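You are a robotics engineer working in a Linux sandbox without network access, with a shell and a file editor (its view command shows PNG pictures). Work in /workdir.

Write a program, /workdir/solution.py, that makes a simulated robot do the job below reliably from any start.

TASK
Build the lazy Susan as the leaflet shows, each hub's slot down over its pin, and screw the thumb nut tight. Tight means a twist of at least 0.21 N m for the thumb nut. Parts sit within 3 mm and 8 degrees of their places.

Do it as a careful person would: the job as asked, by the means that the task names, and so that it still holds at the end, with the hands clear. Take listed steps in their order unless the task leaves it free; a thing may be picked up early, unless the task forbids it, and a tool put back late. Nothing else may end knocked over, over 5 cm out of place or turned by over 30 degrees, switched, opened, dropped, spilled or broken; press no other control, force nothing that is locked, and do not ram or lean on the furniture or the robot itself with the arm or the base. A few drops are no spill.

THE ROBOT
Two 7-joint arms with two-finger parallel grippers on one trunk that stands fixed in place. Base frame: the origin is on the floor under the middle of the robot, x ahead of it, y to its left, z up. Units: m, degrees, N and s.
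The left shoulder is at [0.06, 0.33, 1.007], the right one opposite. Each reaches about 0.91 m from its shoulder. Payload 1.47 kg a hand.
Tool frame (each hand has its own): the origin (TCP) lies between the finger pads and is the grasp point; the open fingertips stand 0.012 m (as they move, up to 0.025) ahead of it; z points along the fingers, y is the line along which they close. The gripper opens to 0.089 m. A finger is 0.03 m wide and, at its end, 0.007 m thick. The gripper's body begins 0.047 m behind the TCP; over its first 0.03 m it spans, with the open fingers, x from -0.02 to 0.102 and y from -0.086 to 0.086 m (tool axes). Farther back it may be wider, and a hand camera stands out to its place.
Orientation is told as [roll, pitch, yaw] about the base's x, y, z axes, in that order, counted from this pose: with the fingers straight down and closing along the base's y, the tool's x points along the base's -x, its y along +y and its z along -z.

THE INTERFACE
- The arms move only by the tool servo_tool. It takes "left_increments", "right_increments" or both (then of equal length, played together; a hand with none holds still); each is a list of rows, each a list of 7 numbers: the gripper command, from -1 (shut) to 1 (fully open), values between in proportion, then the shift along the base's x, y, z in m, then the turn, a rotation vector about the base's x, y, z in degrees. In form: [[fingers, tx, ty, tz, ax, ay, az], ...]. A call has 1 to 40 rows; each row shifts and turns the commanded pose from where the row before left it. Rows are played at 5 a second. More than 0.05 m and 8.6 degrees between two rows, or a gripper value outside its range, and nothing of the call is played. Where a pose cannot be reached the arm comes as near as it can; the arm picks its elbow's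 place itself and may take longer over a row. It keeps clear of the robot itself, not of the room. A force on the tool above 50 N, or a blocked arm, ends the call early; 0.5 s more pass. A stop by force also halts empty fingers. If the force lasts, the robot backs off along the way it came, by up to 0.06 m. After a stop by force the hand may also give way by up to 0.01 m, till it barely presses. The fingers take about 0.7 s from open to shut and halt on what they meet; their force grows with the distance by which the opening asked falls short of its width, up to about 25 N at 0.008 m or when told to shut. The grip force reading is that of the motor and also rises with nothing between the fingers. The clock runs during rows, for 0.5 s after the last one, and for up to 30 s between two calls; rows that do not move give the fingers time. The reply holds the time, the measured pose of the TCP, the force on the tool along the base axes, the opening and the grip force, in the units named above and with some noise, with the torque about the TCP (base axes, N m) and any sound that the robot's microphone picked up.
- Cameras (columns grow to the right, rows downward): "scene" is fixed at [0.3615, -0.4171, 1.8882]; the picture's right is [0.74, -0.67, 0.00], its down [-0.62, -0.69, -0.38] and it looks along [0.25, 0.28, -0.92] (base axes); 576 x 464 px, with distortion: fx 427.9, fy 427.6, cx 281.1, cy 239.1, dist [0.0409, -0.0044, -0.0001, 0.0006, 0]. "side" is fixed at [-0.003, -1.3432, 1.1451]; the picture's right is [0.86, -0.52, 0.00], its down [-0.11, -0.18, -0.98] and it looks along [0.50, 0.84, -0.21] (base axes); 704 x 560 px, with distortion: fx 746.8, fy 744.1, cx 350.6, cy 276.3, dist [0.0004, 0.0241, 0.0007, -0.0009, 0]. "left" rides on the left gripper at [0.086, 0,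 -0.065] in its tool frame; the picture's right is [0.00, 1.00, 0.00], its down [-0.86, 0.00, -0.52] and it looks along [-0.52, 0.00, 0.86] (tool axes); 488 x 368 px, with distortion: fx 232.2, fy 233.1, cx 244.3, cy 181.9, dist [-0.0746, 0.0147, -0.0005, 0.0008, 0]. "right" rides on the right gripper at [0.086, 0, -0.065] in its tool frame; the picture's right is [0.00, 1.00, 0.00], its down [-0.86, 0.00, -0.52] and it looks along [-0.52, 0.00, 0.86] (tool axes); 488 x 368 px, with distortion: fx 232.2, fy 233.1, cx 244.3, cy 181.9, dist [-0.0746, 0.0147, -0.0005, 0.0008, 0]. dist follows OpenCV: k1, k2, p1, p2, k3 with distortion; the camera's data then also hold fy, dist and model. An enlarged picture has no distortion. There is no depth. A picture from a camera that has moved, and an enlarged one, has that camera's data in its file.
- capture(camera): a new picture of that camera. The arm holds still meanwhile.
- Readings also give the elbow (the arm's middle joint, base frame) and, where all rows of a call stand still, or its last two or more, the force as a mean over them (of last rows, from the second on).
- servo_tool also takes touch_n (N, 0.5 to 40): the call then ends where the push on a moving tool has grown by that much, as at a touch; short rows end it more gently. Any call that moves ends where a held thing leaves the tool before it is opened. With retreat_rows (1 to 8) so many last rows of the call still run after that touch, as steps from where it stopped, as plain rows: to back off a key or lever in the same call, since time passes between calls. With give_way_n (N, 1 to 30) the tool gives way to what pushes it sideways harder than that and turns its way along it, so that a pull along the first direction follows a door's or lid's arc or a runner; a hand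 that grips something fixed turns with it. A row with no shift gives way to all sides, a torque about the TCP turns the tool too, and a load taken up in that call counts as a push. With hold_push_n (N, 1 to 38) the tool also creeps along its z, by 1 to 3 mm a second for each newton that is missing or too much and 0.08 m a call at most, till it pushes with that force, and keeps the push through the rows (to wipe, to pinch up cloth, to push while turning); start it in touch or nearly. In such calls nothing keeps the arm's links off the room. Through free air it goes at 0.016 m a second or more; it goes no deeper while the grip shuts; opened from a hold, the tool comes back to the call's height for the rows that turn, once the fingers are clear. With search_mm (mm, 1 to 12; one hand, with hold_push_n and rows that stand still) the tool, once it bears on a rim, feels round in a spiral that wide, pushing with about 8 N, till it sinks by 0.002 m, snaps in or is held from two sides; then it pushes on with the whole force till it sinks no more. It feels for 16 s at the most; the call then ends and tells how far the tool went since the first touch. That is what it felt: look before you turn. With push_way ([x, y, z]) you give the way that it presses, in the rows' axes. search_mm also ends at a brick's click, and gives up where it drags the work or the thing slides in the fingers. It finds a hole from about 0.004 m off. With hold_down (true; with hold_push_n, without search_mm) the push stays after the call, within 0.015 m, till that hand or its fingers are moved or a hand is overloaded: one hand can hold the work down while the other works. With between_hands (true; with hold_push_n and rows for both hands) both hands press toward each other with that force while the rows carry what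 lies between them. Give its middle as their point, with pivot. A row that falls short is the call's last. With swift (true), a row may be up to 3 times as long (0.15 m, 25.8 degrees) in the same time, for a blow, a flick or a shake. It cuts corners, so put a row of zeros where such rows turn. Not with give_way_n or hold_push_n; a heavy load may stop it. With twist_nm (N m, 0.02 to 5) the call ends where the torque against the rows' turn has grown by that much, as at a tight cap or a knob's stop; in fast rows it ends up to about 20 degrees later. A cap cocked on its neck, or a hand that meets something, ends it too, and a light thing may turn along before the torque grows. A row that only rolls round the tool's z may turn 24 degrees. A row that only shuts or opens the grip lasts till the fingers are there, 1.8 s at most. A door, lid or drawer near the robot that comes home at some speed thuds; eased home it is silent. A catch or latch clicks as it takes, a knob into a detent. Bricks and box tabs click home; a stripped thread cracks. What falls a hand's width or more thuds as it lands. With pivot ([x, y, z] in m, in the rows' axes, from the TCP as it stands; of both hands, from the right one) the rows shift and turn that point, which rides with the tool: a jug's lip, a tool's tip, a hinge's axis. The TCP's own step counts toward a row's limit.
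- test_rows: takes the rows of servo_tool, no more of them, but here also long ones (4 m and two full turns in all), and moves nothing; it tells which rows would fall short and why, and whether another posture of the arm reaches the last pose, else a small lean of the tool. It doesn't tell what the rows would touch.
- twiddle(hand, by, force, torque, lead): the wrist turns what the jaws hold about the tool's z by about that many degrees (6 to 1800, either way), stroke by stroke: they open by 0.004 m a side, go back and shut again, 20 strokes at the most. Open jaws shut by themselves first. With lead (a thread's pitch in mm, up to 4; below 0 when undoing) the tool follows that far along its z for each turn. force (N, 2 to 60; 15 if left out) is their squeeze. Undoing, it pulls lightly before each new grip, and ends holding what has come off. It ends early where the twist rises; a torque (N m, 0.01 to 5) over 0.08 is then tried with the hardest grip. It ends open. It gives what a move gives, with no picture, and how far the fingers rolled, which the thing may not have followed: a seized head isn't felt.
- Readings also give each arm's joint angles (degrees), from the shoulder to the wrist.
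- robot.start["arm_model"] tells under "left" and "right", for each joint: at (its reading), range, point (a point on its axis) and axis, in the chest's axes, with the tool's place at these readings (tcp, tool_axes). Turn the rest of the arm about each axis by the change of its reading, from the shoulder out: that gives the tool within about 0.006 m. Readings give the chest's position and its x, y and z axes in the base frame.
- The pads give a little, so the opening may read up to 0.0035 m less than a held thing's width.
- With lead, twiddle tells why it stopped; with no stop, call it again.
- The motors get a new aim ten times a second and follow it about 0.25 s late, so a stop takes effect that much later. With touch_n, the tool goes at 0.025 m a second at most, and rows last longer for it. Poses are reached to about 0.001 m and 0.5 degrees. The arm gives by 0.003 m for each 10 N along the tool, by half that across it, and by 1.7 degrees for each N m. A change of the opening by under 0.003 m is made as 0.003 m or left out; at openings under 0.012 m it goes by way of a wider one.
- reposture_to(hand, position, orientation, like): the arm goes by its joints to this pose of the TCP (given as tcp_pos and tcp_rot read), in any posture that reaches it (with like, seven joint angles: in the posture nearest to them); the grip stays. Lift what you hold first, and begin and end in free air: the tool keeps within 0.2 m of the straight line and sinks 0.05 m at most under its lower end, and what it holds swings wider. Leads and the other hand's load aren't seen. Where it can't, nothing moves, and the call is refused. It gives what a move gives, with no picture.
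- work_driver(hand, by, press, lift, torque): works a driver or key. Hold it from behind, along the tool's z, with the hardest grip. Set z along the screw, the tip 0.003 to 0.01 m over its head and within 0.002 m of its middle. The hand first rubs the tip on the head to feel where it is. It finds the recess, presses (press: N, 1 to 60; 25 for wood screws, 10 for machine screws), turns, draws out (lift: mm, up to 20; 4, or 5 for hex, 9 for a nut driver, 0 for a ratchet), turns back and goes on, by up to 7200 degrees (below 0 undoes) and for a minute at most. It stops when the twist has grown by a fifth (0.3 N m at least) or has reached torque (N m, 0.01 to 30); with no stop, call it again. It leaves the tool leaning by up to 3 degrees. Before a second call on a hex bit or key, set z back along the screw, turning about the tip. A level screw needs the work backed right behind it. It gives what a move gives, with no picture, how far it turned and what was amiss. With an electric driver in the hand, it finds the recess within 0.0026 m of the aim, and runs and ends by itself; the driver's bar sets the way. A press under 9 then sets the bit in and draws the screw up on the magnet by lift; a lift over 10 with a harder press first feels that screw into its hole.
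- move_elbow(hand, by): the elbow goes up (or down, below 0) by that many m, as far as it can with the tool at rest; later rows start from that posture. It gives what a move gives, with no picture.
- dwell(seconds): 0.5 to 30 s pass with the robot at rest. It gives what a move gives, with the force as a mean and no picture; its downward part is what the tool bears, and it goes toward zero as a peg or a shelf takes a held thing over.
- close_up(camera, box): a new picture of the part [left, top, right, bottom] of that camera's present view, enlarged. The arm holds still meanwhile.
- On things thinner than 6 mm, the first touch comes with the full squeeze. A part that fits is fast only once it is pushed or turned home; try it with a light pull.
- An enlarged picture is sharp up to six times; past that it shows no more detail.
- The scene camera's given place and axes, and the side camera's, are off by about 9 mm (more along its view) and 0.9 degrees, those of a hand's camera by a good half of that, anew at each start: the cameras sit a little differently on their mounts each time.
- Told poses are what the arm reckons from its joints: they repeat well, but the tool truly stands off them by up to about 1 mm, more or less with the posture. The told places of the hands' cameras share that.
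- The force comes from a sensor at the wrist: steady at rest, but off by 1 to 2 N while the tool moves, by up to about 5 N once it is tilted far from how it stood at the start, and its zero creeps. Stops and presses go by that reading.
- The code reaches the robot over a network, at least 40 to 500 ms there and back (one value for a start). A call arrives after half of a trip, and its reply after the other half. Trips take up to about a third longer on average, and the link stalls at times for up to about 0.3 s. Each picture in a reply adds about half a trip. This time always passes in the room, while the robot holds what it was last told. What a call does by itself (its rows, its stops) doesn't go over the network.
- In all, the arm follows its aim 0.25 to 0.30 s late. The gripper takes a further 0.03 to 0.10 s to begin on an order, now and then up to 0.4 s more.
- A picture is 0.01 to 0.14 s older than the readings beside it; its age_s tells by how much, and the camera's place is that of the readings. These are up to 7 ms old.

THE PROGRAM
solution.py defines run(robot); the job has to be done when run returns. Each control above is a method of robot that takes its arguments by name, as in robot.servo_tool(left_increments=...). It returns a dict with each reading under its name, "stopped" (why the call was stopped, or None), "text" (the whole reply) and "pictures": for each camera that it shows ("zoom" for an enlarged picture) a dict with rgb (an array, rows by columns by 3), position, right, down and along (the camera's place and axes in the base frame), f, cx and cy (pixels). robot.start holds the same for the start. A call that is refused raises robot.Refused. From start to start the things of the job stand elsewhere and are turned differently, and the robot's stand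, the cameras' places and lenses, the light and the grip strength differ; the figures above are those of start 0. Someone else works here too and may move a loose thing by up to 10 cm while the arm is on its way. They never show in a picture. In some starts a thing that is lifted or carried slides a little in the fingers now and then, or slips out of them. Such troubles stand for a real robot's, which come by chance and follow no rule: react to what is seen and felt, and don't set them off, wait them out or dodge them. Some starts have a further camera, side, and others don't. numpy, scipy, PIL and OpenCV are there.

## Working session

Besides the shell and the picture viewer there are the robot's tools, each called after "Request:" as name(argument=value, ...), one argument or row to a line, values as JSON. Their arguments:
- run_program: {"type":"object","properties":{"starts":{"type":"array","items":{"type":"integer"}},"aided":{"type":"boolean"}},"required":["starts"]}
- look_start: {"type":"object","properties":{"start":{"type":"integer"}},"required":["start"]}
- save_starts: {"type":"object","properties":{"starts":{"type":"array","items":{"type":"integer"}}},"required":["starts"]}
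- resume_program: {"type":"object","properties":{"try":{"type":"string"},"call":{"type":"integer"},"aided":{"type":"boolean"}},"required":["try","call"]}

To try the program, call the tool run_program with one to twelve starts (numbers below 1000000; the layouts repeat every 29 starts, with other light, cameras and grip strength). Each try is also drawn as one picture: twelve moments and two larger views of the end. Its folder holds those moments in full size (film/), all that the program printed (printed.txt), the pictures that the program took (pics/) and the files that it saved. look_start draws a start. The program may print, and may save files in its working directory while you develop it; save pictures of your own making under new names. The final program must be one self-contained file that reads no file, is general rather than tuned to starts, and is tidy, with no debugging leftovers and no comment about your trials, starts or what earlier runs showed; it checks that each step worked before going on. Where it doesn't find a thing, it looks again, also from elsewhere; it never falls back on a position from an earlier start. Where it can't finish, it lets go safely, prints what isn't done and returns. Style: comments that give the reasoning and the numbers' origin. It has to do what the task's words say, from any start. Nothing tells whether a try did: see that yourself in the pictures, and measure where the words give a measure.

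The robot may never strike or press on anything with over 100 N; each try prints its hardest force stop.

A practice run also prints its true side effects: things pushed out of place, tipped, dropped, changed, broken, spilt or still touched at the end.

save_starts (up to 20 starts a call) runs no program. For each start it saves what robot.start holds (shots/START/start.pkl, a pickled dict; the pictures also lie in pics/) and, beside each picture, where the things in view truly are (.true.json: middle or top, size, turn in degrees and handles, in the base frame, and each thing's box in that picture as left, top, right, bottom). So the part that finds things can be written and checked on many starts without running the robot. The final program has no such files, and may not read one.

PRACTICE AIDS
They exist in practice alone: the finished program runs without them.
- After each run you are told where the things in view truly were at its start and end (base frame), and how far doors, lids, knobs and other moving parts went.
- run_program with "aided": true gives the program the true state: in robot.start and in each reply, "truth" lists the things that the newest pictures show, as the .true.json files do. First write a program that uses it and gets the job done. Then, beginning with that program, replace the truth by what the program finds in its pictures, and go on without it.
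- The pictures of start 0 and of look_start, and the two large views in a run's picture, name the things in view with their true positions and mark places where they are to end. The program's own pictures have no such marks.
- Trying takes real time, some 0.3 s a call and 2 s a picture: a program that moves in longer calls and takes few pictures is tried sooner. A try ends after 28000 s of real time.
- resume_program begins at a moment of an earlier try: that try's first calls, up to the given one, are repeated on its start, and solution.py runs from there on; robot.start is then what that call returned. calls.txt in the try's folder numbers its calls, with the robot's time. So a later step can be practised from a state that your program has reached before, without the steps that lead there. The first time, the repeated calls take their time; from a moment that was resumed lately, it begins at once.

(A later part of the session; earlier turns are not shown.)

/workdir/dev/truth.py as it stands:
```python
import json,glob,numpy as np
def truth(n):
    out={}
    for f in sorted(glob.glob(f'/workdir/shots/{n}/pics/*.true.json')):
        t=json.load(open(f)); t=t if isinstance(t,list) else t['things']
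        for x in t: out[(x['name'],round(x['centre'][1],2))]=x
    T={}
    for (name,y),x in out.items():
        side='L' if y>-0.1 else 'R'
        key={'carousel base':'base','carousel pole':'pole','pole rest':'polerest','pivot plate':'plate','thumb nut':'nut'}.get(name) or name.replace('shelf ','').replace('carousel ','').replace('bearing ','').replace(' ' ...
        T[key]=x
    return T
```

```bash
cd /workdir; cat src/30_locate.py src/35_spot.py; cat dev/t.py
```

```text
# ---------------------------------------------------------------- locating things

def finger_outline(view):
    """The edges of both fingers that stand against the background; their tips are bevelled by 1.6 mm."""
    tip, w = fingertip(view.opening) - 0.0016, view.opening / 2 + 0.0001
    parts = []
    for s in (1, -1):
        inner, outer = s * w, s * (w + 0.0068)
        parts += [segment([-0.0142, inner, tip - 0.034], [-0.0142, inner, tip - 0.005], 20),
                  segment([-0.011, inner, tip], [0.010, inner, tip], 14),
                  segment([0.0164, outer, tip - 0.016], [0.0164, outer, tip - 0.005], 10),
                  segment([0.0164, inner + s * 0.003, tip - 0.0013], [0.0164, outer - s * 0.001, tip - 0.0013], 6)]
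    return placed(join(*parts), view.tcp, view.tool_axes)


def base_outline(socket, yaw):
    board = rectangle(BASE_HALF, BASE_HALF, BASE_TOP - SOCKET_TOP, 12)
    return placed(join(board, rectangle(*SLOT_HALF, 0, 8), arc(SOCKET_R, 0, 32)), socket, yawed(yaw))


def calibrate_on_fingers(views):
    """The camera's mount, from the fingers in its pictures. That ties its place to the tool, but
    tells little about its turn. The given place may be 12 mm off."""
    def model(mount, view):
        view.set_mount(mount)
        return [finger_outline(view)]

    for view in views:
        view.clear[3:-3, 3:-3] = 1
    starts = [np.r_[depth * CAMERA_AXES[2], np.zeros(4)] for depth in np.arange(-0.012, 0.013, 0.003)]
    mount, (share,) = locate(views, model, starts, [0.005] * 3 + [0.002] * 3 + [0.0005], 0.015)
    return mount, share


def calibrate_on_base(views, socket, yaw):
    """The camera's mount and the socket's place and yaw, from pictures of it from several sides."""
    def model(x, view):
        view.set_mount(x[:7])
        return [finger_outline(view), base_outline(x[7:10], np.degrees(x[10]))]

    mount, _ = calibrate_on_fingers(views)
    starts = [np.r_[mount, socket, np.radians(yaw + more)] for more in (-4, -2, 0, 2, 4)]
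    x, shares = locate(views, model, starts, [0.005] * 3 + [0.015] * 3 + [0.002, 0.01, 0.01, 0.0006, 0.05], 0.015, 0.0015)
    return x[:7], x[7:10], np.degrees(x[10]), shares.min()


def tilted(x, y):
    return rotation([x, y, 0])


def round_outline(kind, foot, axes, eye):
    """The top's edge, the bore's, and as much of the bore's lower edge and of the foot as shows."""
    part = ROUND[kind]
    eye = axes.T @ (eye - foot)
    near, aside = np.arctan2(eye[1], eye[0]), np.hypot(eye[0], eye[1])
    parts = [arc(part.radius, part.height - 0.0003, 48), arc(part.bore, part.height - part.bevel, 32)]
    # Seen askew, the bore's upper edge is shifted against the lower one.
    shift = part.height * aside / (eye[2] - part.height)
    far = arc(part.bore, part.bevel, 16, near + np.pi, 0.7 * np.arccos(min(shift / (2 * part.bore), 1)))
    return placed(join(*parts, far), foot, axes)


def locate_lying(view, kind, foot):
    """A round part that stands level at a known height."""
    def model(x, v):
        return [round_outline(kind, at_height(x, foot[2]), np.eye(3), v.eye)[:, :80]]

    x, (share,) = locate([view], model, [foot[:2]], [0.01, 0.01], 0.012)
    return at_height(x, foot[2]), share


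def locate_held(view, kind, foot, axes):
    """A round part between the pads. They fix it along the tool's y, but it may have slid or tipped
    in their plane."""
    def pose(x):
        return foot + view.tool_axes @ x[:3], rotation(view.tool_axes @ x[3:]) @ axes

    starts = [[0, 0, 0, 0, np.radians(tip), 0] for tip in (0, -6, 6, -12, 12)]
    x, (share,) = locate([view], lambda x, v: [round_outline(kind, *pose(x), v.eye)], starts,
                         [0.002, 0.0005, 0.002, 0.003, 0.03, 0.003], 0.008)
    return *pose(x), share


def locate_notch(view, foot):
    """Which way the slot under a standing hub runs: where its wall is darkest just over the table."""
    eye = view.eye - foot
    turns = azimuth(eye) + np.arange(-76, 76.1, 0.5)
    wall = np.array([[foot + ROUND["hub"].radius * heading(a) + z * UP for z in (0.002, 0.003, 0.004, 0.009, 0.011)] for a in turns])
    grey = view.colours(view.project(wall)).mean(2)
    darker = np.clip(1 - grey[:, :3].mean(1) / grey[:, 3:].mean(1), 0, 0.5)
    width = round(np.degrees(NOTCH_WIDTH / ROUND["hub"].radius) / 0.5)
    window = np.r_[-np.ones(8) / 16, np.ones(width) / width, -np.ones(8) / 16]
    score = np.convolve(darker, window, "valid")
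    return wrap(turns[score.argmax() + len(window) // 2], 180), score.max()


def pin_axes(yaw, rise):
    """Axes with z along a pin, from its tail to its tip (radians)."""
    return rotation(yaw * UP) @ rotation([0, np.pi / 2 - rise, 0])


def pin_outline(middle, axes, eye, back=-PIN_HALF, front=PIN_HALF):
    """The pin between back and front, with those of its bevelled ends that lie in this stretch."""
    eye = axes.T @ (eye - middle)
    near = np.arctan2(eye[1], eye[0])
    parts = [flanks(eye, PIN_R, back + 0.0015, front - 0.0015, 20)]
    for end in (back, front):
        if abs(end) == PIN_HALF:
            faces_eye = (eye[2] - end) * end > 0
            parts.append(arc(PIN_R - 0.0006, end, 12, near + np.pi * faces_eye, 1.2))
    return placed(join(*parts), middle, axes)


def locate_lying_pin(view, middle, yaw):
    def model(x, v):
        return [pin_outline(at_height(x, middle[2]), pin_axes(x[2], 0), v.eye)]

    starts = [[*middle[:2], np.radians(yaw + more)] for more in np.arange(-12, 13, 2)]
    x, (share,) = locate([view], model, starts, [0.01, 0.01, 0.05], 0.012, 0.0005)
    return at_height(x, middle[2]), np.degrees(x[2]), share


def hole_outline(height, eye):
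    """The mouth of a cross hole on the eye's side, in the pole's frame."""
    a = np.linspace(0, 2 * np.pi, 28, endpoint=False)
    y, z = HOLE_R * np.cos(a), HOLE_R * np.sin(a)
    x = np.sign(eye[0]) * np.sqrt(POLE_R ** 2 - y * y)
    directions = np.c_[y * z / x, -z, y]
    return np.array([np.c_[x, y, z + height], directions / np.linalg.norm(directions, axis=1)[:, None]])


def tang_outline(eye):
    """The tang's edges that show, and the shoulder's, in the pole's frame."""
    (b, a), (sx, sy) = TANG_HALF, np.sign(eye[:2])
    corners = [(sx, 1), (sx, -1)] + [(-sx, sy)] * int(abs(eye[1]) > 0.35 * abs(eye[0]))
    parts = [segment([i * b, j * a, 0.002 - TANG_LENGTH], [i * b, j * a, -0.004], 12) for i, j in corners]
    parts.append(segment([sx * b, -0.85 * a, -TANG_LENGTH], [sx * b, 0.85 * a, -TANG_LENGTH], 14))
    return join(*parts, arc(POLE_R, 0, 14, np.arctan2(eye[1], eye[0]), 1.3))


def stud_outline(eye, bare=True):
    """The stud and (unless the plate covers it) the pole's top; the origin is in the top face."""
    near = np.arctan2(eye[1], eye[0])
    parts = [arc(STUD_R - 0.001, STUD_LENGTH, 20), arc(STUD_R, STUD_LENGTH - 0.0015, 8, near, 1.2)]
    if bare:
        return join(*parts, arc(POLE_R - 0.0016, 0, 24, near, 2.3), arc(POLE_R, -0.0015, 24, near, 2.3))
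    return join(*parts, arc(ROUND["plate"].radius, ROUND["plate"].height - 0.0003, 40))


def locate_pole_top(view, top, bare, reach):
    def model(x, v):
        return [placed(stud_outline(v.eye - x, bare), x)]

    x, (share,) = locate([view], model, [top], [0.01, 0.01, 0.0004], reach, 0.0005)
    return x, share


# ---------------------------------------------------------------- spotting loose things

# The part of the table that the arms reach; the leaflet stands behind it.
AREA = np.array([[0.515, -0.72], [1.01, 0.56]])

# A top face's (brightness, blueness), as logarithms of its ratio to the brown table's: that cancels
# exposure and colour cast.
WHITE, BLUE, GREY, BLACK = (0.8, 0.38), (0.23, 0.93), (0.08, 0.39), (-0.5, 0.39)
COLOUR = {"hub": WHITE, "ring": BLUE, "collar": GREY, "plate": WHITE, "nut": BLACK}

# place is the middle of the underside for round parts, of the axis for pins and the pole, and of
# the socket's top for the base. yaw is the way that a pin or the pole lies, or the base's x.
Sighting = namedtuple("Sighting", "kind place yaw score")


class Overhead:
    """A picture redrawn as a map with square cells, true to scale at the height z."""

    def __init__(self, view, z, cell):
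        self.cell = cell
        # Farther than 0.42 m from the camera a pixel spans over 2 mm, too much for the small parts.
        reach = 0.42 if cell < 0.002 else 0.7
        low, high = np.maximum(AREA[0], view.eye[:2] - reach), np.minimum(AREA[1], view.eye[:2] + reach)
        self.cells = np.stack(np.meshgrid(*[np.arange(a, b, cell) for a, b in zip(low, high)], [z], indexing="ij"), -1)[:, :, 0]
        rays = self.cells - view.eye
        distance = np.linalg.norm(rays, axis=2)
        pixels = view.project(self.cells)
        # Far off its axis the lens formula folds back into the picture.
        valid = (rays @ view.axes[2] > 0.5 * distance) & (distance < reach)
        self.seen = (view.lookup(view.clear, pixels) * valid).astype(np.float32)
        self.colours = view.colours(pixels)
        r, g, b = np.moveaxis(np.log((self.colours + 2) / (view.table_colour() + 2)), -1, 0).astype(np.float32)
        self.brightness, self.blueness, self.greenness = (r + g + b) / 3, b - r, g - (r + b) / 2

    def stencil(self, reach, yaw=0.0):
        """Offsets along and across yaw of the cells round a middle one, and their distances."""
        steps = np.arange(-int(reach / self.cell), int(reach / self.cell) + 1) * self.cell
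        x, y = np.tensordot(yawed(-yaw)[:2, :2], np.meshgrid(steps, steps, indexing="ij"), 1)
        return x, y, np.hypot(x, y) + 1e-9

    def total(self, image, weights):
        return cv2.filter2D(image * self.seen, -1, weights.astype(np.float32), borderType=cv2.BORDER_CONSTANT)

    def mean(self, image, shape):
        """The mean of what is seen of a shape, laid round each cell; it fades where under 60% is seen."""
        return self.total(image, shape) / np.maximum(self.total(1, shape), 0.6 * shape.sum())

    def roundness(self, *radii):
        """For each radius, how much of a circle round each cell runs along edges."""
        field = edge_field(self.colours, 1.0)
        x, y, r = self.stencil(max(radii) + 3 * self.cell)
        for radius in radii:
            ring = np.exp(-0.5 * ((r - radius) / (0.55 * self.cell)) ** 2)
            along = self.total(field[0], ring * (y * y - x * x) / r ** 2) + self.total(field[1], ring * 2 * x * y / r ** 2)
            yield along / np.maximum(self.total(1, ring), 0.75 * ring.sum())

    def best_yaw(self, shade, yaws, reach, shapes):
        """By how much shade is higher in the first of shapes(x, y) than in each of the others,
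        at the yaw that suits each cell best."""
        scores = []
        for yaw in yaws:
            body, *borders = shapes(*self.stencil(reach, yaw)[:2])
            scores.append(np.min([self.total(shade, body / body.sum() - b / b.sum()) for b in borders], 0))
        return np.max(scores, 0), np.asarray(yaws)[np.argmax(scores, 0)]

    def peaks(self, kind, score, least, apart, drop=0.0, yaws=None):
        score, found = score.copy(), []
        while score.max() > least and len(found) < 4:
            at = np.unravel_index(score.argmax(), score.shape)
            found.append(Sighting(kind, self.cells[at] - drop * UP, 0.0 if yaws is None else yaws[at], score[at]))
            score[np.linalg.norm(self.cells - self.cells[at], axis=2) < apart] = -1
        return found


def spot_small_round(view, kind, floor):
    """An edge round the top, one round the bore, and the right colour between them."""
    part = ROUND[kind]
    chart = Overhead(view, floor + part.height, 0.00125)
    outer, inner = chart.roundness(part.radius, part.bore)
    r = chart.stencil(part.radius)[2]
    face = (r > part.bore + 0.0015) & (r < part.radius - 0.0015)
    off = np.hypot((chart.mean(chart.brightness, face) - COLOUR[kind][0]) / 0.4,
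                   (chart.mean(chart.blueness, face) - COLOUR[kind][1]) / 0.3)
    return chart.peaks(kind, (0.7 * outer + 0.3 * inner) * np.exp(-0.25 * off ** 4), 0.68, 0.03, part.height)


def spot_shelf(view, floor):
    """An edge along the rim, and white within it."""
    chart = Overhead(view, floor + TRAY_HEIGHT, 0.003)
    rim, = chart.roundness(TRAY_R)
    white = chart.mean(np.clip(chart.blueness / 0.25, 0, 1), chart.stencil(0.1)[2] < 0.1)
    return chart.peaks("shelf", rim * white, 0.55, 0.2, TRAY_HEIGHT)


def bar(half_length, half_width):
    """A bar, the strips on its two sides, and its continuation, so that a long edge does not pass."""
    def shapes(x, y):
        beside = [(np.abs(x) < half_length) & (np.abs(y - s * 2.8 * half_width) < 0.7 * half_width) for s in (1, -1)]
        beyond = (np.abs(np.abs(x) - 1.4 * half_length) < 0.15 * half_length) & (np.abs(y) < 1.5 * half_width)
        return [(np.abs(x) < half_length) & (np.abs(y) < half_width), *beside, beyond]
    return shapes


def spot_pin(view, z):
    """Brass is greener and less blue than both the table and the wooden rest."""
    chart = Overhead(view, z, 0.00125)
    brass = np.clip((2 * chart.greenness - chart.blueness) / 0.7, 0, 1)
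    score, yaws = chart.best_yaw(brass, np.arange(-90, 90, 10), 0.04, bar(PIN_HALF, 0.0025))
    return chart.peaks("pin", score, 0.42, 0.04, yaws=yaws)


def spot_pole(view, z):
    """The polished pole mirrors the grey ceiling along its top."""
    chart = Overhead(view, z, 0.003)
    score, yaws = chart.best_yaw(np.clip(chart.blueness / 0.3, 0, 1), np.arange(0, 180, 3), 0.18, bar(POLE_LENGTH / 2, 0.007))
    return chart.peaks("pole", score * (chart.cells[..., 0] < 0.9), 0.5, 0.2, yaws=yaws)


def spot_base(view):
    """A square tan board with a white socket in its middle."""
    def within_and_without(x, y):
        return [np.abs(np.maximum(np.abs(x), np.abs(y)) - BASE_HALF - s) < 0.006 for s in (-0.006, 0.006)]

    chart = Overhead(view, BASE_TOP, 0.003)
    tan = ((chart.brightness > 0.15) & (chart.blueness < 0.1)).astype(np.float32)
    score, yaws = chart.best_yaw(tan, np.arange(-45, 45, 3), 0.175, within_and_without)
    socket = chart.mean(chart.brightness, chart.stencil(0.03)[2] < 0.03) > 0.4
    return chart.peaks("base", score * socket, 0.45, 0.2, BASE_TOP - SOCKET_TOP, yaws)


def spot(view, kind, floor=TABLE):
    if kind == "base":
        return spot_base(view)
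    if kind == "pole":
        return spot_pole(view, POLE_ON_REST)
    if kind == "pin":
        return spot_pin(view, floor + PIN_ON_REST - TABLE)
    return spot_shelf(view, floor) if kind == "shelf" else spot_small_round(view, kind, floor)

import glob,pickle,sys,time
for f in sorted(glob.glob('/workdir/src/*.py')): exec(compile(open(f).read(),f,'exec'))
np.set_printoptions(precision=4,suppress=True,linewidth=200)
sys.path.insert(0,'/workdir/dev')
from truth import truth
STARTS=(0,3,5,9,12,16,21,26)
def load(run): return pickle.load(open(f'/workdir/runs/{run}/log.pkl','rb'))
def view(p,m=None): return View(p,p['state'][p['cam']+'_opening'] if 'state' in p else p['opening'],np.zeros(7) if m is None else m)
def draw(v,*outs,S=2,gamma=1,mask=False):
    im=(255*(v.image/255)**gamma).astype(np.uint8)
    if mask: im=im.copy(); im[v.clear==0,2]//=2; im[v.clear==0,2]+=100
    im=cv2.resize(im,None,fx=S,fy=S,interpolation=cv2.INTER_CUBIC)
    for o,col in zip(outs,[(0,255,0),(255,0,0),(0,0,255),(255,0,255)]*5):
        for u in v.project(o[0] if o.ndim==3 else o):
            if np.all(np.abs(u)<5000): cv2.circle(im,(int((u[0]+.5)*S*16-8),int((u[1]+.5)*S*16-8)),24,col,-1,cv2.LINE_AA,4)
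    return im
def sheet(ims,cols,w=None,path='/workdir/pics/a.png',h=None):
    w=w or ims[0].shape[1]; h=h or int(w*ims[0].shape[0]/ims[0].shape[1])
    ims=[cv2.resize(i,(w,h),interpolation=cv2.INTER_AREA) for i in ims]
    while len(ims)%cols: ims.append(ims[0]*0)
    cv2.imwrite(path,np.vstack([np.hstack(ims[r:r+cols]) for r in range(0,len(ims),cols)])[:,:,::-1])
```

```bash
cd /workdir; cat dev/kin.py dev/lib1.py dev/lib2.py; cat dev/truth.py; cat mk.sh; cat dev/model.py | head -40; ls runs
```

```text
import numpy as np
from scipy.spatial.transform import Rotation as Rot
def rotv(v):
    a=np.linalg.norm(v)
    if a<1e-12: return np.eye(3)
    k=v/a; K=np.array([[0,-k[2],k[1]],[k[2],0,-k[0]],[-k[1],k[0],0]])
    return np.eye(3)+np.sin(a)*K+(1-np.cos(a))*K@K
class Arm:
    def __init__(s,start,h):
        m=start['arm_model'][h]; c=np.array(start['chest position'])
        s.q0=np.radians(m['at']); s.lim=np.radians(m['range'])
        s.pt=np.array(m['point'])+c; s.ax=np.array(m['axis']); s.ax/=np.linalg.norm(s.ax,axis=1)[:,None]
        s.tcp=np.array(m['tcp'])+c; s.R=np.array(m['tool_axes']).T
    def fk(s,q):
        R=np.eye(3); t=np.zeros(3); P=[];A=[]
        for i in range(7):
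            P.append(R@s.pt[i]+t); A.append(R@s.ax[i])
            Ri=rotv(s.ax[i]*(q[i]-s.q0[i]))
            t=t+R@(s.pt[i]-Ri@s.pt[i]); R=R@Ri
        return R@s.tcp+t,R@s.R,np.array(P),np.array(A)
    def ik(s,p,R,q,it=80,margin=0.03):
        q=np.array(q,float)
        for _ in range(it):
            p1,R1,P,A=s.fk(q)
            e=np.r_[p-p1,0.3*Rot.from_matrix(R@R1.T).as_rotvec()]
            if np.linalg.norm(e)<2e-4: break
            J=np.r_[np.cross(A,p1-P).T,0.3*A.T]
            dq=J.T@np.linalg.solve(J@J.T+1e-4*np.eye(6),e)
            dq*=min(1,0.4/np.abs(dq).max())
            q=np.clip(q+dq,s.lim[:,0]+margin,s.lim[:,1]-margin)
        return q,np.linalg.norm(e)
def tool(az,pitch):
    a,p=np.radians([az,pitch])
    z=np.array([np.sin(p)*np.cos(a),np.sin(p)*np.sin(a),-np.cos(p)])
    x=np.array([np.cos(p)*np.cos(a),np.cos(p)*np.sin(a),np.sin(p)])
    return np.c_[x,np.cross(z,x),z]
def ik7(arm,p,R,seed,j7):
    # posture with the last joint held
    q=np.radians(seed).astype(float); q[6]=np.radians(j7)
    for _ in range(100):
        p1,R1,P,A=arm.fk(q)
        e=np.r_[p-p1,0.3*Rot.from_matrix(R@R1.T).as_rotvec()]
        if np.linalg.norm(e)<2e-4: break
        J=np.r_[np.cross(A,p1-P).T,0.3*A.T][:,:6]
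        dq=J.T@np.linalg.solve(J@J.T+1e-4*np.eye(6),e); dq*=min(1,0.3/np.abs(dq).max())
        q[:6]+=dq
    return q,np.linalg.norm(e)
import numpy as np, pickle, cv2, builtins
LOG=open('log.txt','w')
def print(*a): builtins.print(*a,file=LOG,flush=True)
from scipy.spatial.transform import Rotation as Rot
np.set_printoptions(precision=4,suppress=True,linewidth=200)
import warnings; warnings.simplefilter('ignore')
R0=np.diag([-1.,1.,-1.])
def rz(d): return Rot.from_euler('z',d,degrees=True).as_matrix()
def ry(d): return Rot.from_euler('y',d,degrees=True).as_matrix()
def rx(d): return Rot.from_euler('x',d,degrees=True).as_matrix()
def rpy2R(a): return Rot.from_euler('xyz',a,degrees=True).as_matrix()@R0
def rpy(R): return [float(v) for v in Rot.from_matrix(R@R0.T).as_euler('xyz',degrees=True)]
def rvec(R): return Rot.from_matrix(R).as_rotvec(degrees=True)
def proj(p,P):
    d=np.array(P)-p['position']
    x=d@p['right']/(d@p['along']); y=d@p['down']/(d@p['along'])
    r2=x*x+y*y; k=p.get('dist',[0]*5)
    s=1+k[0]*r2+k[1]*r2*r2
    return np.array([p['cx']+p['f']*x*s, p['cy']+p.get('fy',p['f'])*y*s])
def gval(w): return float(np.clip(w/0.0445-1,-1,1))
class Bot:
    def __init__(s,robot):
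        s.r=robot; s.last=robot.start; s.log=[]
        s.g={h:(-1.0 if s.last[h+'_grasp_force']>5 else gval(s.last[h+'_opening'])) for h in('left','right')}
        s.cmd={h:s.pose(h) for h in s.g}
        s.arm={h:Arm(MODEL,h) for h in s.g}
    def pose(s,h): return np.array(s.last[h+'_tcp_pos']), rpy2R(s.last[h+'_tcp_rot'])
    def say(s,h,tag=''):
        p1,Rb=s.pose(h); p,R=s.cmd[h]; L=s.last
        print(tag,h[0],p1,np.round(np.linalg.norm(p1-p)*1e3,1),L[h+"_ft_force"],L[h+"_moment"][2],L[h+"_opening"],np.round(L[h+"_joint angles"]).astype(int)[[0,1,3,5]],(L["stopped"] or "")[:70])
        ex=[l for l in L['text'].split('\n') if not l.startswith(('left_','right_','time','chest')) and 'joints allow' not in l and 'stops so far' not in l]
        if ex and not L["stopped"]: print('   ',ex)
    def play(s,h,rows,**k):
        for i in range(0,len(rows),40):
            s.last=s.r.servo_tool(**{h+'_increments':[[float(v) for v in r] for r in rows[i:i+40]]},**k)
            if s.last['stopped']: s.cmd[h]=s.pose(h); break
        return s.last
    def move(s,h,p,R=None,g=None,step=0.04,ang=8,hold=0,quiet=False,**k):
        p0,Ra=s.cmd[h]
        if g is not None: s.g[h]=g
        if R is None: R=Ra
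        d=np.array(p)-p0; rv=rvec(R@Ra.T)
        n=max(1,int(np.ceil(max(np.linalg.norm(d)/step,np.linalg.norm(rv)/ang))))
        s.cmd[h]=(np.array(p,float),R)
        s.play(h,[[s.g[h]]+list(d/n)+list(rv/n)]*n+[[s.g[h],0,0,0,0,0,0]]*hold,**k)
        if not quiet: s.say(h)
        return s.last
    def by(s,h,d,**k): return s.move(h,s.cmd[h][0]+np.array(d),**k)
    def grip(s,h,w,n=2):
        s.g[h]=gval(w); s.play(h,[[s.g[h],0,0,0,0,0,0]]*n); s.say(h,'grip')
    def repo(s,h,p,R,seed=(0,20,0,100,0,0,0)):
        q,e=s.arm[h].ik(np.array(p),R,np.radians(seed))
        s.last=s.r.reposture_to(hand=h,position=[float(v) for v in p],orientation=rpy(R),like=[float(v) for v in np.degrees(q)])
        s.cmd[h]=(np.array(p,float),R); s.say(h,'repo')
    def keep(s,pic,cam,tag):
        pic=dict(pic); pic['cam']=cam; pic['tag']=tag
        pic['state']={k:v for k,v in s.last.items() if k not in('pictures','text','arm_model')}
        s.log.append(pic); return pic
    def cap(s,cam,tag=''):
        r=s.r.capture(camera=cam); return s.keep(r['pictures'][cam],cam,tag)
    def box(s,cam,box,tag=''):
        r=s.r.close_up(camera=cam,box=[float(b) for b in box]); return s.keep(r['pictures']['zoom'],cam,tag)
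    def nominal(s,h):
        p,R=s.pose(h); c,sn=0.8563,0.5165
        return dict(position=p+R@[0.086,0,-0.065],right=R[:,1],down=R@[-c,0,-sn],along=R@[-sn,0,c],f=232.2,fy=233.1,cx=244.3,cy=181.9,dist=[-0.0746,0.0147])
    def zoom(s,cam,P,half,tag=''):
        pic=s.nominal(cam); u=proj(pic,P); H,W=368,488
        w=half*pic['f']/((np.array(P)-pic['position'])@pic['along']); h=w*H/W
        u=np.clip(u,[w,h],[W-w,H-h])
        return s.box(cam,[u[0]-w,u[1]-h,u[0]+w,u[1]+h],tag)
    def dump(s): pickle.dump(s.log,open('log.pkl','wb'))
def things(t,name): return sorted([x for x in t if x['name']==name],key=lambda x:-x['centre'][1])
def tipz(w): return 0.012-0.04204+np.sqrt(0.055**2-(w/2-0.009)**2)
UP=np.array([0,0,1.])
def pick(b,h,c,az,dia,low,tag):
    R=tool(az,60); u=rz(az)[:,0]; c=np.array(c)
    corner=R@[-0.015,0,tipz(dia)]
    p=np.r_[c[:2],low]+0.0015*u-corner
    b.move(h,p-0.07*u+UP*0.06,R,g=gval(dia+0.016)); b.cap(h,tag+'far'); b.zoom(h,c,dia*1.1 if tag!='shelf' else 0.05,tag+'far')
    b.move(h,p+UP*0.035); b.zoom(h,c,0.045,tag+'over')
    b.move(h,p+UP*0.006,step=0.02); b.move(h,p,step=0.002,touch_n=3)
    b.grip(h,0,3); p1,R1=b.pose(h); b.by(h,UP*0.04,step=0.015,hold=3); b.zoom(h,c+UP*0.04,0.045,tag+'held')
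    return R1.T@(c-p1)
def tell(b,*names): print([(t['name'],t['centre'],t['yaw'],t['tilt']) for t in b.last.get('truth',[]) if any(n in t['name'] for n in names)])
def thread(b,h,rel,az,half,S,seat,tag,obs=None,lip=1.0067):
    R=tool(az,60); top=np.r_[S,1.0275+half+0.006]
    p,_=b.cmd[h]
    b.move(h,np.r_[max(p[0]-0.03,0.62),p[1],(top-R@rel)[2]+0.015]); b.move(h,top-R@rel+UP*0.015,R); b.move(h,top-R@rel,step=0.01,hold=2)
    b.zoom(h,top,0.045,tag+'hover')
    if obs: b.zoom(obs,top-UP*0.015,0.05,tag+'hoverobs')
    b.move(h,np.r_[S,lip+half+0.003]-R@rel,step=0.005,touch_n=4); b.zoom(h,top-UP*0.02,0.045,tag+'hover2')
    if lip<1.01: b.move(h,np.r_[S,1.0067-half-0.003]-R@rel,step=0.003,touch_n=4,hold=2)
    if lip<1.01: b.move(h,np.r_[S,seat+half+0.015]-R@rel,step=0.015,hold=2)
    b.move(h,np.r_[S,seat+half-0.012]-R@rel,step=0.002,touch_n=4)
    b.by(h,[0,0,0],hold=3); print('bottom',b.pose(h)[0]+R@rel-UP*half)
    b.zoom(h,b.pose(h)[0]+R@rel,0.045,tag+'seat')
def leave(b,h,dia,tag):
    b.grip(h,dia+0.016,3); p,R=b.cmd[h]; u=R[:,2]*[1,1,0]/0.866
    b.move(h,p-u*0.06+UP*0.03); b.zoom(h,p+u*0.013-UP*0.02,0.05,tag+'left'); tell(b,tag,'base','pole')
import json,glob,numpy as np
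def truth(n):
    out={}
    for f in sorted(glob.glob(f'/workdir/shots/{n}/pics/*.true.json')):
        t=json.load(open(f)); t=t if isinstance(t,list) else t['things']
        for x in t: out[(x['name'],round(x['centre'][1],2))]=x
    T={}
    for (name,y),x in out.items():
        side='L' if y>-0.1 else 'R'
        key={'carousel base':'base','carousel pole':'pole','pole rest':'polerest','pivot plate':'plate','thumb nut':'nut'}.get(name) or name.replace('shelf ','').replace('carousel ','').replace('bearing ','').replace(' ','')+side
        T[key]=x
    return T
#!/bin/bash
cat dev/model.py dev/kin.py dev/lib1.py dev/lib2.py - > solution.py
MODEL={'arm_model': {'left': {'at': [89.6, -29.35, -65.75, 120.23, -27.67, 74.61, -145.1], 'range': [[-175.0, 175.0], [-116.0, 118.0], [-175.0, 175.0], [-3.0, 181.0], [-175.0, 175.0], [-95.0, 178.0], [-175.0, 175.0]], 'point': [[0.06, 0.33, 0.0], [0.06, 0.33, 0.0], [0.059, 0.4736, 0.2554], [0.107, 0.4552, 0.266], [0.4136, 0.2857, 0.2415], [0.4136, 0.2857, 0.2415], [0.476, 0.2423, 0.1445]], 'axis': [[0.0, 0.0, -1.0], [1.0, 0.007, 0.0], [0.0034, -0.4902, -0.8716], [0.4052, 0.7975, -0.4469], [-0.7916, 0.5506, 0.2648], [0.5713, 0.8208, 0.001], [-0.0011, -0.0005, 1.0]], 'slides': [False, False, False, False, False, False, False], 'tcp': [0.4762, 0.2424, -0.0053], 'tool_axes': [[-1.0, -0.0011, -0.0011], [-0.0011, 1.0, 0.0005], [0.0011, 0.0005, -1.0]]}, 'right': {'at': [56.3, -19.4, -17.83, 118.42, -5.95, 80.27, -139.66], 'range': [[-175.0, 175.0], [-116.0, 118.0], [-175.0, 175.0], [-3.0, 181.0], [-175.0, 175.0], [-95.0, 178.0], [-175.0, 175.0]], 'point': [[0.06, -0.33, 0.0], [0.06, -0.33, 0.0], [0.006, -0.411, 0.2764], [0.0455, -0.3807, 0.293], [0.3176, -0.1593, 0.3104], [0.3176, -0.1593, 0.3104], [0.3753, -0.1102, 0.2133]], 'axis': [[0.0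, 0.0, 1.0], [-0.8319, 0.5549, 0.0], [-0.1843, -0.2764, 0.9432], [-0.6317, 0.7685, 0.1017], [0.75, 0.6391, -0.1708], [-0.6487, 0.7611, -0.0005], [-0.001, -0.0015, -1.0]], 'slides': [False, False, False, False, False, False, False], 'tcp': [0.3752, -0.1104, 0.0635], 'tool_axes': [[-1.0, -0.0017, 0.001], [-0.0017, 1.0, -0.0015], [-0.001, -0.0015, -1.0]]}}, 'chest position': [-0.0, 0.0002, 1.007]}
003_start7
004_start7
005_start7
006_start7
007_start7
008_start7
009_start7
010_start7
011_start7
012_start7
013_start7
014_start7
015_start7
016_start7
017_start7
018_start7
019_start7
020_start7
021_start7
022_start7
023_start7
024_start7
025_start7
026_start7
027_start7
028_start7
029_start0
029_start12
029_start21
029_start3
030_start0
030_start12
030_start16
030_start21
030_start26
030_start3
030_start5
030_start9
```

View /workdir/start0/pics/000_scene.png

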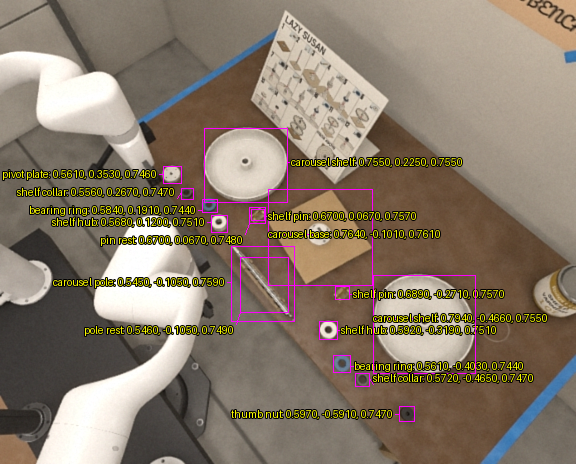

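```bash
cd /workdir; for n in 009 011 012 015 018 019; do echo "=== $n"; sed -n '/^def run/,$p' runs/${n}_start7/solution.py; done
```

```text
=== 009
def run(robot):
    b=Bot(robot); T=robot.start['truth']
    h='right'
    pole=np.array([0.558,-0.1,0.7592]); yaw=5
    f=np.radians(20)
    z=np.array([-np.sin(f),0,-np.cos(f)]); x=np.array([0,-1.,0]); R=rz(yaw)@np.c_[x,np.cross(z,x),z]
    b.repo(h,pole+[0,0,0.15],R,seed=[20,30,0,100,0,50,100])
    b.move(h,pole-0.05*R[:,2],g=gval(0.032))
    b.move(h,pole-0.018*R[:,2],step=0.005,touch_n=4)
    b.grip(h,0,3)
    b.by(h,[0,0,0.03],step=0.01,hold=3)
    b.by(h,[0,0,0.17],step=0.03,hold=3)
    S=np.array([0.7376,-0.1051,0.782])
    R2=tool(68,90)
    b.by(h,[0,0,0],R=rz(90)@R)
    b.by(h,[0,0,0],R=rz(170)@R)
    b.move(h,S+[-0.06,0,0.2]-0.018*R2[:,2],R2)
    b.move(h,S+[0,0,0.2]-0.018*R2[:,2],hold=3)
    b.move(h,S+[0,0,0.1355+0.008]-0.018*R2[:,2],step=0.02,hold=3)
    b.cap(h,'hover')
    b.move('left',[0.58,0.0,0.9],tool(-25,64))
    for p,az,pi in(([0.62,-0.09,0.80],-15,64),([0.70,0.02,0.81],-45,64)):
        b.move('left',p,tool(az,pi)); b.cap('left','obs'); b.zoom('left',S+[0,0,0.02],0.05,'obs')
    b.dump()
=== 011
def run(robot):
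    b=Bot(robot); h='right'
    pin=np.array([0.6745,-0.2638,0.7565]); yaw=8
    R=tool(yaw,60); u=rz(yaw)[:,0]
    corner=R@[-0.015,0,0.0246]
    p=pin-0.003*u-[0,0,0.005]-corner
    b.move(h,[0.62,-0.2,1.05],R); b.move(h,p+[0,0,0.05],R,g=gval(0.02))
    b.move(h,p+[0,0,0.012],step=0.02); b.move(h,p,step=0.002,touch_n=2)
    b.zoom(h,pin,0.04,'pre')
    b.grip(h,0,3); b.zoom(h,pin,0.04,'grip')
    b.by(h,[0,0,0.04],step=0.01,hold=2)
    rel=R.T@(pin-p)
    H=np.array([0.7376,-0.1051,0.8015]); R2=tool(-2,60); u=rz(-2)[:,0]
    b.move(h,H-u*0.08-R2@rel+[0,0,0.01],R2)
    b.move(h,H-u*(0.0095+0.025+0.006)-R2@rel,R2,step=0.01)
    b.zoom(h,H-u*0.015,0.04,'own')
    b.move('left',[0.70,0.03,0.82],tool(-50,62)); b.cap('left'); b.zoom('left',H-u*0.02,0.05,'obs')
    b.cap('side')
    b.dump()
=== 012
def run(robot):
    b=Bot(robot); h='right'
    H=np.array([0.7376,-0.1051,0.8015]); u=rz(-2)[:,0]
    b.cmd[h]=(np.array([0.6803,-0.1031,0.8218]),tool(-2,60))
    b.say(h)
    for i in range(9):
        b.by(h,u*0.002,step=0.002,hold=3,touch_n=6)
        if b.last['stopped']: break
    b.zoom(h,H-u*0.015,0.04,'own'); b.zoom('left',H-u*0.02,0.05,'obs')
    b.grip(h,0.02)
    b.zoom('left',H-u*0.02,0.05,'obs')
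    b.by(h,-u*0.03,step=0.01)
    b.zoom(h,H-u*0.015,0.04,'own'); b.zoom('left',H-u*0.02,0.05,'obs')
    print([ (t['name'],t['centre']) for t in b.last.get('truth',[])])
    b.dump()
=== 015
def run(robot):
    b=Bot(robot); h='right'
    S=np.array([0.7376,-0.1048]); H=np.r_[S,0.8012]; u=rz(-2)[:,0]; R=tool(-2,75)
    b.cmd[h]=(b.pose(h)[0],tool(-2,60))
    face=R@[-0.004,0,tipz(0)]
    b.move(h,H-u*0.060-face,R); b.grip(h,0,3)
    for d,l,sl in ((0.0475,0.006,0.45),(0.0415,0.007,0.25),(0.0345,0.0055,0.2),(0.029,0.004,0.2)):
        b.move(h,H-u*(d+0.003)-face-UP*0.003*sl,step=0.004,quiet=True)
        b.move(h,H-u*(d-l)-face+UP*l*sl,step=0.003,touch_n=2.5,hold=2)
        b.zoom('left',H-u*0.02,0.05,'obs'); tell(b,'shelf pin')
        b.by(h,-u*0.003,quiet=True)
    b.by(h,-u*0.05+UP*0.02,R=tool(-2,60),g=gval(0.06)); b.zoom(h,H,0.05,'own'); tell(b,'shelf pin','base')
    b.dump()
=== 018
def run(robot):
    b=Bot(robot); h='left'
    S=np.array([0.7374,-0.1050]); b.cmd['right']=(b.pose('right')[0],tool(15,60)); b.cmd[h]=(b.pose(h)[0],tool(-40,64))
    H=np.r_[S,0.9175]; u=rz(-2)[:,0]
    b.move('right',H-u*0.09+UP*0.02,tool(-2,60)); b.zoom('right',H,0.04,'hole')
    b.move('right',[0.66,-0.19,0.925],tool(45,62)); b.zoom('right',H,0.04,'hole'); b.cap('right')
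    pin=np.array([0.703,0.054,0.7565]); R=tool(14,60); w=rz(14)[:,0]
    p=pin-0.003*w-[0,0,0.005]-R@[-0.015,0,0.0246]
    b.move(h,p-0.08*w+UP*0.1,R,g=gval(0.02)); b.move(h,p-0.06*w+UP*0.025); b.cap(h,'pinfar'); b.zoom(h,pin,0.045,'pinfar')
    b.move(h,p+[0,0,0.014],step=0.005,touch_n=2); b.zoom(h,pin,0.04,'pre'); b.move(h,p,step=0.002,touch_n=2)
    b.cap('right','clear'); b.cap('side'); b.cap('scene')
    b.grip(h,0,3)
    b.by(h,[0,0,0.014],step=0.005,hold=2); b.by(h,-0.08*w+UP*0.02); b.by(h,UP*0.12)
    rel=R.T@(pin-p)
    R2=rz(-2)@rx(-50)@tool(0,60)
    b.move(h,H-u*0.07-R2@rel,R2)
    b.move(h,H-u*(0.0095+0.025+0.005)-R2@rel,R2,step=0.01,hold=2)
    b.zoom(h,H-u*0.015,0.04,'own'); b.zoom('right',H-u*0.02,0.04,'obs'); b.cap('side'); tell(b,'shelf pin','pole')
    b.dump()
=== 019
def run(robot):
    b=Bot(robot); h='left'
    S=np.array([0.7374,-0.1050]); b.cmd['right']=(b.pose('right')[0],tool(15,60)); b.cmd[h]=(b.pose(h)[0],tool(-40,64))
    H=np.r_[S,0.9175]; u=rz(-2)[:,0]
    b.move('right',[0.66,-0.19,0.925],tool(45,62)); b.zoom('right',H,0.04,'hole')
    pin=np.array([0.703,0.054,0.7565]); Q=rz(14)@rx(-18); R=Q@tool(0,60); w=Q[:,0]; n=Q[:,2]
    p=pin-0.003*w-0.005*n-R@[-0.015,0,0.0246]
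    b.move(h,p-0.08*w+UP*0.1,R,g=gval(0.016)); b.move(h,p-0.06*w+n*0.025)
    b.move(h,p+n*0.014,step=0.005,touch_n=2); b.zoom(h,pin,0.04,'pre'); b.move(h,p,step=0.002,touch_n=2)
    b.grip(h,0,3)
    b.by(h,[0,0,0.012],step=0.005,hold=2); b.zoom(h,pin+UP*0.012,0.04,'held'); b.by(h,-0.08*w+UP*0.02); b.by(h,UP*0.12)
    rel=R.T@(pin-p)
    R2=rz(-2)@rx(-50)@tool(0,60)
    b.move(h,H-u*0.07-R2@rel,R2)
    b.move(h,H-u*(0.0095+0.025+0.005)-R2@rel,R2,step=0.01,hold=2)
    b.zoom(h,H-u*0.015,0.04,'own'); b.zoom('right',H-u*0.02,0.04,'obs'); tell(b,'shelf pin','pole')
    b.dump()
```

```bash
cd /workdir; for n in 022 023 027 028; do echo "=== $n"; sed -n '/^def run/,$p' runs/${n}_start7/solution.py; done; sed -n '/^def run/,$p' runs/030_start0/solution.py; cat runs/028_start7/log.txt | tail -30
```

```text
=== 022
def run(robot):
    b=Bot(robot); h='right'
    S=np.array([0.7376,-0.1048]); H=np.r_[S,0.8017]; u=rz(-2)[:,0]; R=tool(-2,60); side=rz(-2)[:,1]
    b.cmd[h]=(b.pose(h)[0],R)
    face=R@[0.006,0,tipz(0.006)]
    piv=H-u*0.0035; Q=rotv(-side*np.radians(4.7))
    p=piv+Q@(-u*0.034-face)
    b.move(h,p-u*0.02,Q@R); b.move(h,p,step=0.005,hold=2); b.zoom('left',H-u*0.025,0.04,'obs')
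    b.grip(h,0,3); b.zoom('left',H-u*0.025,0.04,'obs'); tell(b,'shelf pin')
    b.move(h,piv-u*0.034-face,R,step=0.002,ang=1.5,hold=3); b.zoom('left',H-u*0.025,0.04,'obs'); tell(b,'shelf pin')
    for i in range(7):
        b.by(h,u*0.0032,step=0.0016,hold=3,touch_n=4)
        if b.last['stopped']: break
    b.zoom('left',H-u*0.025,0.04,'obs'); b.zoom(h,H,0.04,'own')
    b.grip(h,0.016); b.by(h,-u*0.04); b.zoom(h,H,0.04,'own'); tell(b,'shelf pin','base')
    b.dump()
=== 023
def run(robot):
    b=Bot(robot); h='right'
    S=np.array([0.7374,-0.1052]); b.cmd['left']=(b.pose('left')[0],tool(-50,62))
    b.repo(h,[0.55,-0.5,0.92],tool(-25,60),seed=(-10,35,0,120,0,-40,0))
    rel=pick(b,h,[0.581,-0.590,0.7475],-25,0.032,0.7435,'nut')
    b.move(h,[0.66,-0.45,0.95]); b.move(h,[0.72,-0.3,1.08],tool(40,60))
    az=70; R=tool(az,60); top=np.r_[S,1.0275+0.0075]
    b.move(h,top-R@rel+UP*0.02,R); b.move(h,top-R@rel+UP*0.004,step=0.01,hold=2)
    b.zoom(h,top,0.04,'hover'); b.zoom('left',top-UP*0.01,0.04,'obs')
    b.move(h,top-R@rel-UP*0.006,step=0.001,touch_n=2); b.by(h,[0,0,0],hold=3)
    b.zoom('left',top-UP*0.01,0.04,'obs')
    z=(b.pose(h)[0]+R@rel)[2]; print('z',z)
    for k in range(6):
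        c=np.r_[S,z-0.0003*(k+1)]
        for a in np.linspace(70,-2,10)[1:].reshape(3,3):
            rows=[]
            for x in a:
                p0,Ra=b.cmd[h]; Rn=tool(x,60); pn=c-Rn@rel; rows.append([-1,*(pn-p0),*rvec(Rn@Ra.T)]); b.cmd[h]=(pn,Rn)
            b.play(h,rows+[[-1,0,0,0,0,0,0]]*2,twist_nm=0.25); b.say(h,'turn')
        b.grip(h,0.04); b.zoom('left',top-UP*0.01,0.04,'obs'); tell(b,'nut')
        rows=[]
        for x in np.linspace(-2,70,10)[1:]:
            p0,Ra=b.cmd[h]; Rn=tool(x,60); pn=c-Rn@rel; rows.append([b.g[h],*(pn-p0),*rvec(Rn@Ra.T)]); b.cmd[h]=(pn,Rn)
        b.play(h,rows); b.grip(h,0)
    b.dump()
=== 027
def run(robot):
    b=Bot(robot); h='right'
    S=np.array([0.7372,-0.1057]); b.cmd[h]=b.pose(h)
    P=82; rel=np.array([-0.015,0,0.012])-tool(0,P).T@[0,0,0.0005]; z=1.029
    def arc(a0,a1,n,g):
        rows=[]
        for x in np.linspace(a0,a1,n+1)[1:]:
            p0,Ra=b.cmd[h]; Rn=tool(x,P); pn=np.r_[S,z]-Rn@rel; rows.append([g,*(pn-p0),*rvec(Rn@Ra.T)]); b.cmd[h]=(pn,Rn)
        return rows
    def J(t): print(t,b.last['time'],np.round(b.last[h+'_joint angles']).astype(int),b.last[h+'_moment'],b.last[h+'_ft_force'],b.last[h+'_tcp_rot'],b.last['stopped'] or '')
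    go=gval(0.042); b.play(h,arc(0,18,3,go)); J('a')
    b.last=robot.move_elbow(hand=h,by=0.3); J('elbow'); print(b.last['text'][:200]); b.cmd[h]=b.pose(h)
    b.play(h,arc(18,50,4,go)); J('open')
    Z=lambda g,n:[[g,0,0,0,0,0,0]]*n
    for k in range(14):
        b.play(h,Z(-1,1)+arc(50,-15,8,-1)+Z(-1,4)); J('turn%d'%k); m1=b.last[h+'_moment'][2]
        if m1>0.3: break
        z-=0.00125*65/360
        b.play(h,Z(go,1)+arc(-15,50,8,go)+Z(go,1))
    b.zoom('left',np.r_[S,1.02],0.04,'obs'); tell(b,'nut','base','el pole')
    b.play(h,Z(go,5)); J('open')
    b.zoom('left',np.r_[S,1.02],0.04,'obs'); tell(b,'nut','base','el pole')
    b.dump()
=== 028
def run(robot):
    b=Bot(robot); h='right'
    S=np.array([0.7368,-0.1059]); b.cmd[h]=b.pose(h)
    P=82; rel=np.array([-0.015,0,0.012])-tool(0,P).T@[0,0,0.0005]; z=1.0265
    def arc(a0,a1,n,g):
        rows=[]
        for x in np.linspace(a0,a1,n+1)[1:]:
            p0,Ra=b.cmd[h]; Rn=tool(x,P); pn=np.r_[S,z]-Rn@rel; rows.append([g,*(pn-p0),*rvec(Rn@Ra.T)]); b.cmd[h]=(pn,Rn)
        return rows
    def J(t):
        R=b.pose(h)[1]; print(t,b.last['time'],round(np.degrees(np.arctan2(R[1,2],R[0,2])),1),np.round(b.last[h+'_joint angles']).astype(int),b.last[h+'_moment'],b.last[h+'_ft_force'],b.last['stopped'] or '',[l for l in b.last['text'].split('\n') if 'sound' in l or 'hear' in l])
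    Z=lambda g,n:[[g,0,0,0,0,0,0]]*n
    go=gval(0.042); b.play(h,arc(-15,45,8,go)+Z(go,4)); J('open'); b.play(h,Z(-1,4)); J('shut')
    a=45
    for k,d in enumerate((3,3,3,4,4,4,6,6,8,8,8)):
        b.play(h,arc(a,a-d,1,-1)+Z(-1,4)); a-=d; J('turn')
        if k in(4,7,10): b.cap('left'); tell(b,'nut','base','el pole')
    b.play(h,Z(go,4)); J('open')
def run(robot):
    b=Bot(robot); T={}
    def note(r):
        for t in r.get('truth',[]): T[(t['name'],t['centre'][1]>-0.1 and t['name'] not in('carousel base','carousel pole','pole rest'))]=t
    def cap(h,tag,P=None,half=0):
        if P is None: r=robot.capture(camera=h); pic=r['pictures'][h]
        else:
            n=b.nominal(h); u=proj(n,P); w=half*n['f']/((np.array(P)-n['position'])@n['along']); v=w*368/488; u=np.clip(u,[w,v],[488-w,368-v])
            r=robot.close_up(camera=h,box=[float(x) for x in(u[0]-w,u[1]-v,u[0]+w,u[1]+v)]); pic=r['pictures']['zoom']
        note(r); k=b.keep(pic,h,tag); k['T']=dict(T); b.say(h,tag)
    note(robot.start); G=lambda n,l=False:np.array(T[(n,l)]['centre']); Y=lambda n,l=False:T[(n,l)]['yaw']
    seed=(0,25,0,150,0,-60,0)
    try:
      b.repo('left',[0.50,0.36,0.89],tool(0,60),seed); b.repo('right',[0.50,-0.48,0.89],tool(-10,60),seed)
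      cap('left','survey'); cap('right','survey')
      b.move('left',[0.51,0.12,0.89],tool(-15,60),quiet=True); b.move('right',[0.50,-0.25,0.89],tool(5,60),quiet=True)
      cap('left','survey'); cap('right','survey')
      def far(h,c,az): return np.r_[c[:2],0.83]-0.085*rz(az)[:,0]
      for h,l,azs in(('right',False,(20,-5,40)),('left',True,(-30,-55,-20))):
        S=G('carousel base')+[0,0,0.021]; sg=1 if l else -1
        for az,back,lat,up,w in zip(azs,(0.07,0.05,0.10),(0,0.04,-0.04),(0.04,0.12,0.06),(0.05,0.089,0.02)):
            b.move(h,S+rz(az)@[-back,lat*sg,up],tool(az,60),g=gval(w),hold=1,quiet=True); cap(h,'cal')
        if h=='right':
            c=G('carousel pole'); b.move(h,np.r_[c[0]-0.06,c[1]-0.02,0.88],tool(15,60),g=1,quiet=True); cap(h,'pole')
        c=G('shelf pin',l); az=Y('shelf pin',l)+90
        b.move(h,far(h,c,az),tool(az,60),g=gval(0.05),quiet=True); cap(h,'pin'); cap(h,'pinz',c,0.045)
        c=G('shelf hub',l); az=-20 if l else 5
        b.move(h,far(h,c,az),tool(az,60),g=1,quiet=True); cap(h,'hub'); cap(h,'hubz',c,0.045)
        c=G('carousel shelf',l); b.move(h,far(h,c,-5)+[0,0,0.02],tool(-5,60),quiet=True); cap(h,'shelf')
        c=G('pivot plate',l) if l else G('thumb nut'); az=0 if l else -20; b.move(h,far(h,c,az),tool(az,60),quiet=True); cap(h,'last')
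    except Exception as e:
      import traceback; print(traceback.format_exc())
    b.dump()
open 1066.0 45.0 [ 16  41 -22  93 -56 -61  48] [0.0, -0.03, 0.13] [0.6, -0.6, 0.1]  []
shut 1067.8 45.0 [ 16  41 -22  93 -56 -61  48] [-0.02, -0.07, 0.12] [0.6, -0.6, 0.4]  []
turn 1069.5 42.5 [ 18  39 -22  97 -52 -59  45] [0.02, -0.04, 0.29] [0.8, -0.5, 0.3]  []
turn 1071.3 39.6 [ 20  38 -23 100 -48 -57  42] [-0.04, -0.1, 0.43] [0.9, -0.9, 0.4]  []
turn 1073.1 36.9 [ 22  36 -23 104 -44 -56  39] [0.04, -0.03, 0.43] [1.1, -0.3, 0.6]  []
turn 1074.9 32.8 [ 25  34 -24 108 -36 -54  34] [-0.06, -0.07, 0.41] [1.4, -1.0, 0.7]  []
turn 1076.7 28.9 [ 29  33 -25 111 -29 -52  30] [0.04, -0.09, 0.34] [1.3, -0.3, 0.3]  []
[('carousel base', [0.736, -0.106, 0.761], -92.0, 0), ('carousel pole', [0.736, -0.106, 0.892], 85.0, 0), ('thumb nut', [0.735, -0.106, 1.026], 0.0, 0)]
turn 1078.9 24.8 [ 33  32 -26 113 -21 -50  26] [0.01, -0.08, 0.31] [1.6, -0.4, 0.4]  []
turn 1080.7 18.2 [ 40  31 -28 116  -7 -47  18] [-0.05, -0.15, 0.21] [1.5, -0.5, 0.0]  []
turn 1082.5 12.8 [ 48  33 -33 116   5 -45  15] [0.03, -0.01, 0.44] [1.3, -0.8, 0.6]  []
[('carousel base', [0.736, -0.106, 0.761], -92.0, 0), ('carousel pole', [0.736, -0.106, 0.893], 85.0, 0), ('thumb nut', [0.735, -0.106, 1.026], -1.0, 0)]
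turn 1084.7 4.9 [ 58  36 -38 114  24 -41   6] [0.03, -0.09, 0.46] [1.6, -0.5, -0.2]  []
turn 1086.5 -3.3 [ 68  43 -46 108  46 -35  -3] [-0.09, -0.1, 0.34] [2.1, -1.0, -0.1]  []
turn 1089.3 -11.5 [ 77  58 -59  95  84 -24 -24] [-0.02, -0.11, 0.25] [1.7, -0.7, -0.5]  []
[('carousel base', [0.736, -0.106, 0.761], -92.0, 0), ('carousel pole', [0.735, -0.106, 0.893], 85.0, 1), ('thumb nut', [0.734, -0.105, 1.026], -3.0, 1)]
open 1092.2 -12.0 [ 76  58 -58  94  88 -24 -28] [0.0, -0.07, 0.09] [0.4, -0.7, -0.1]  []
```

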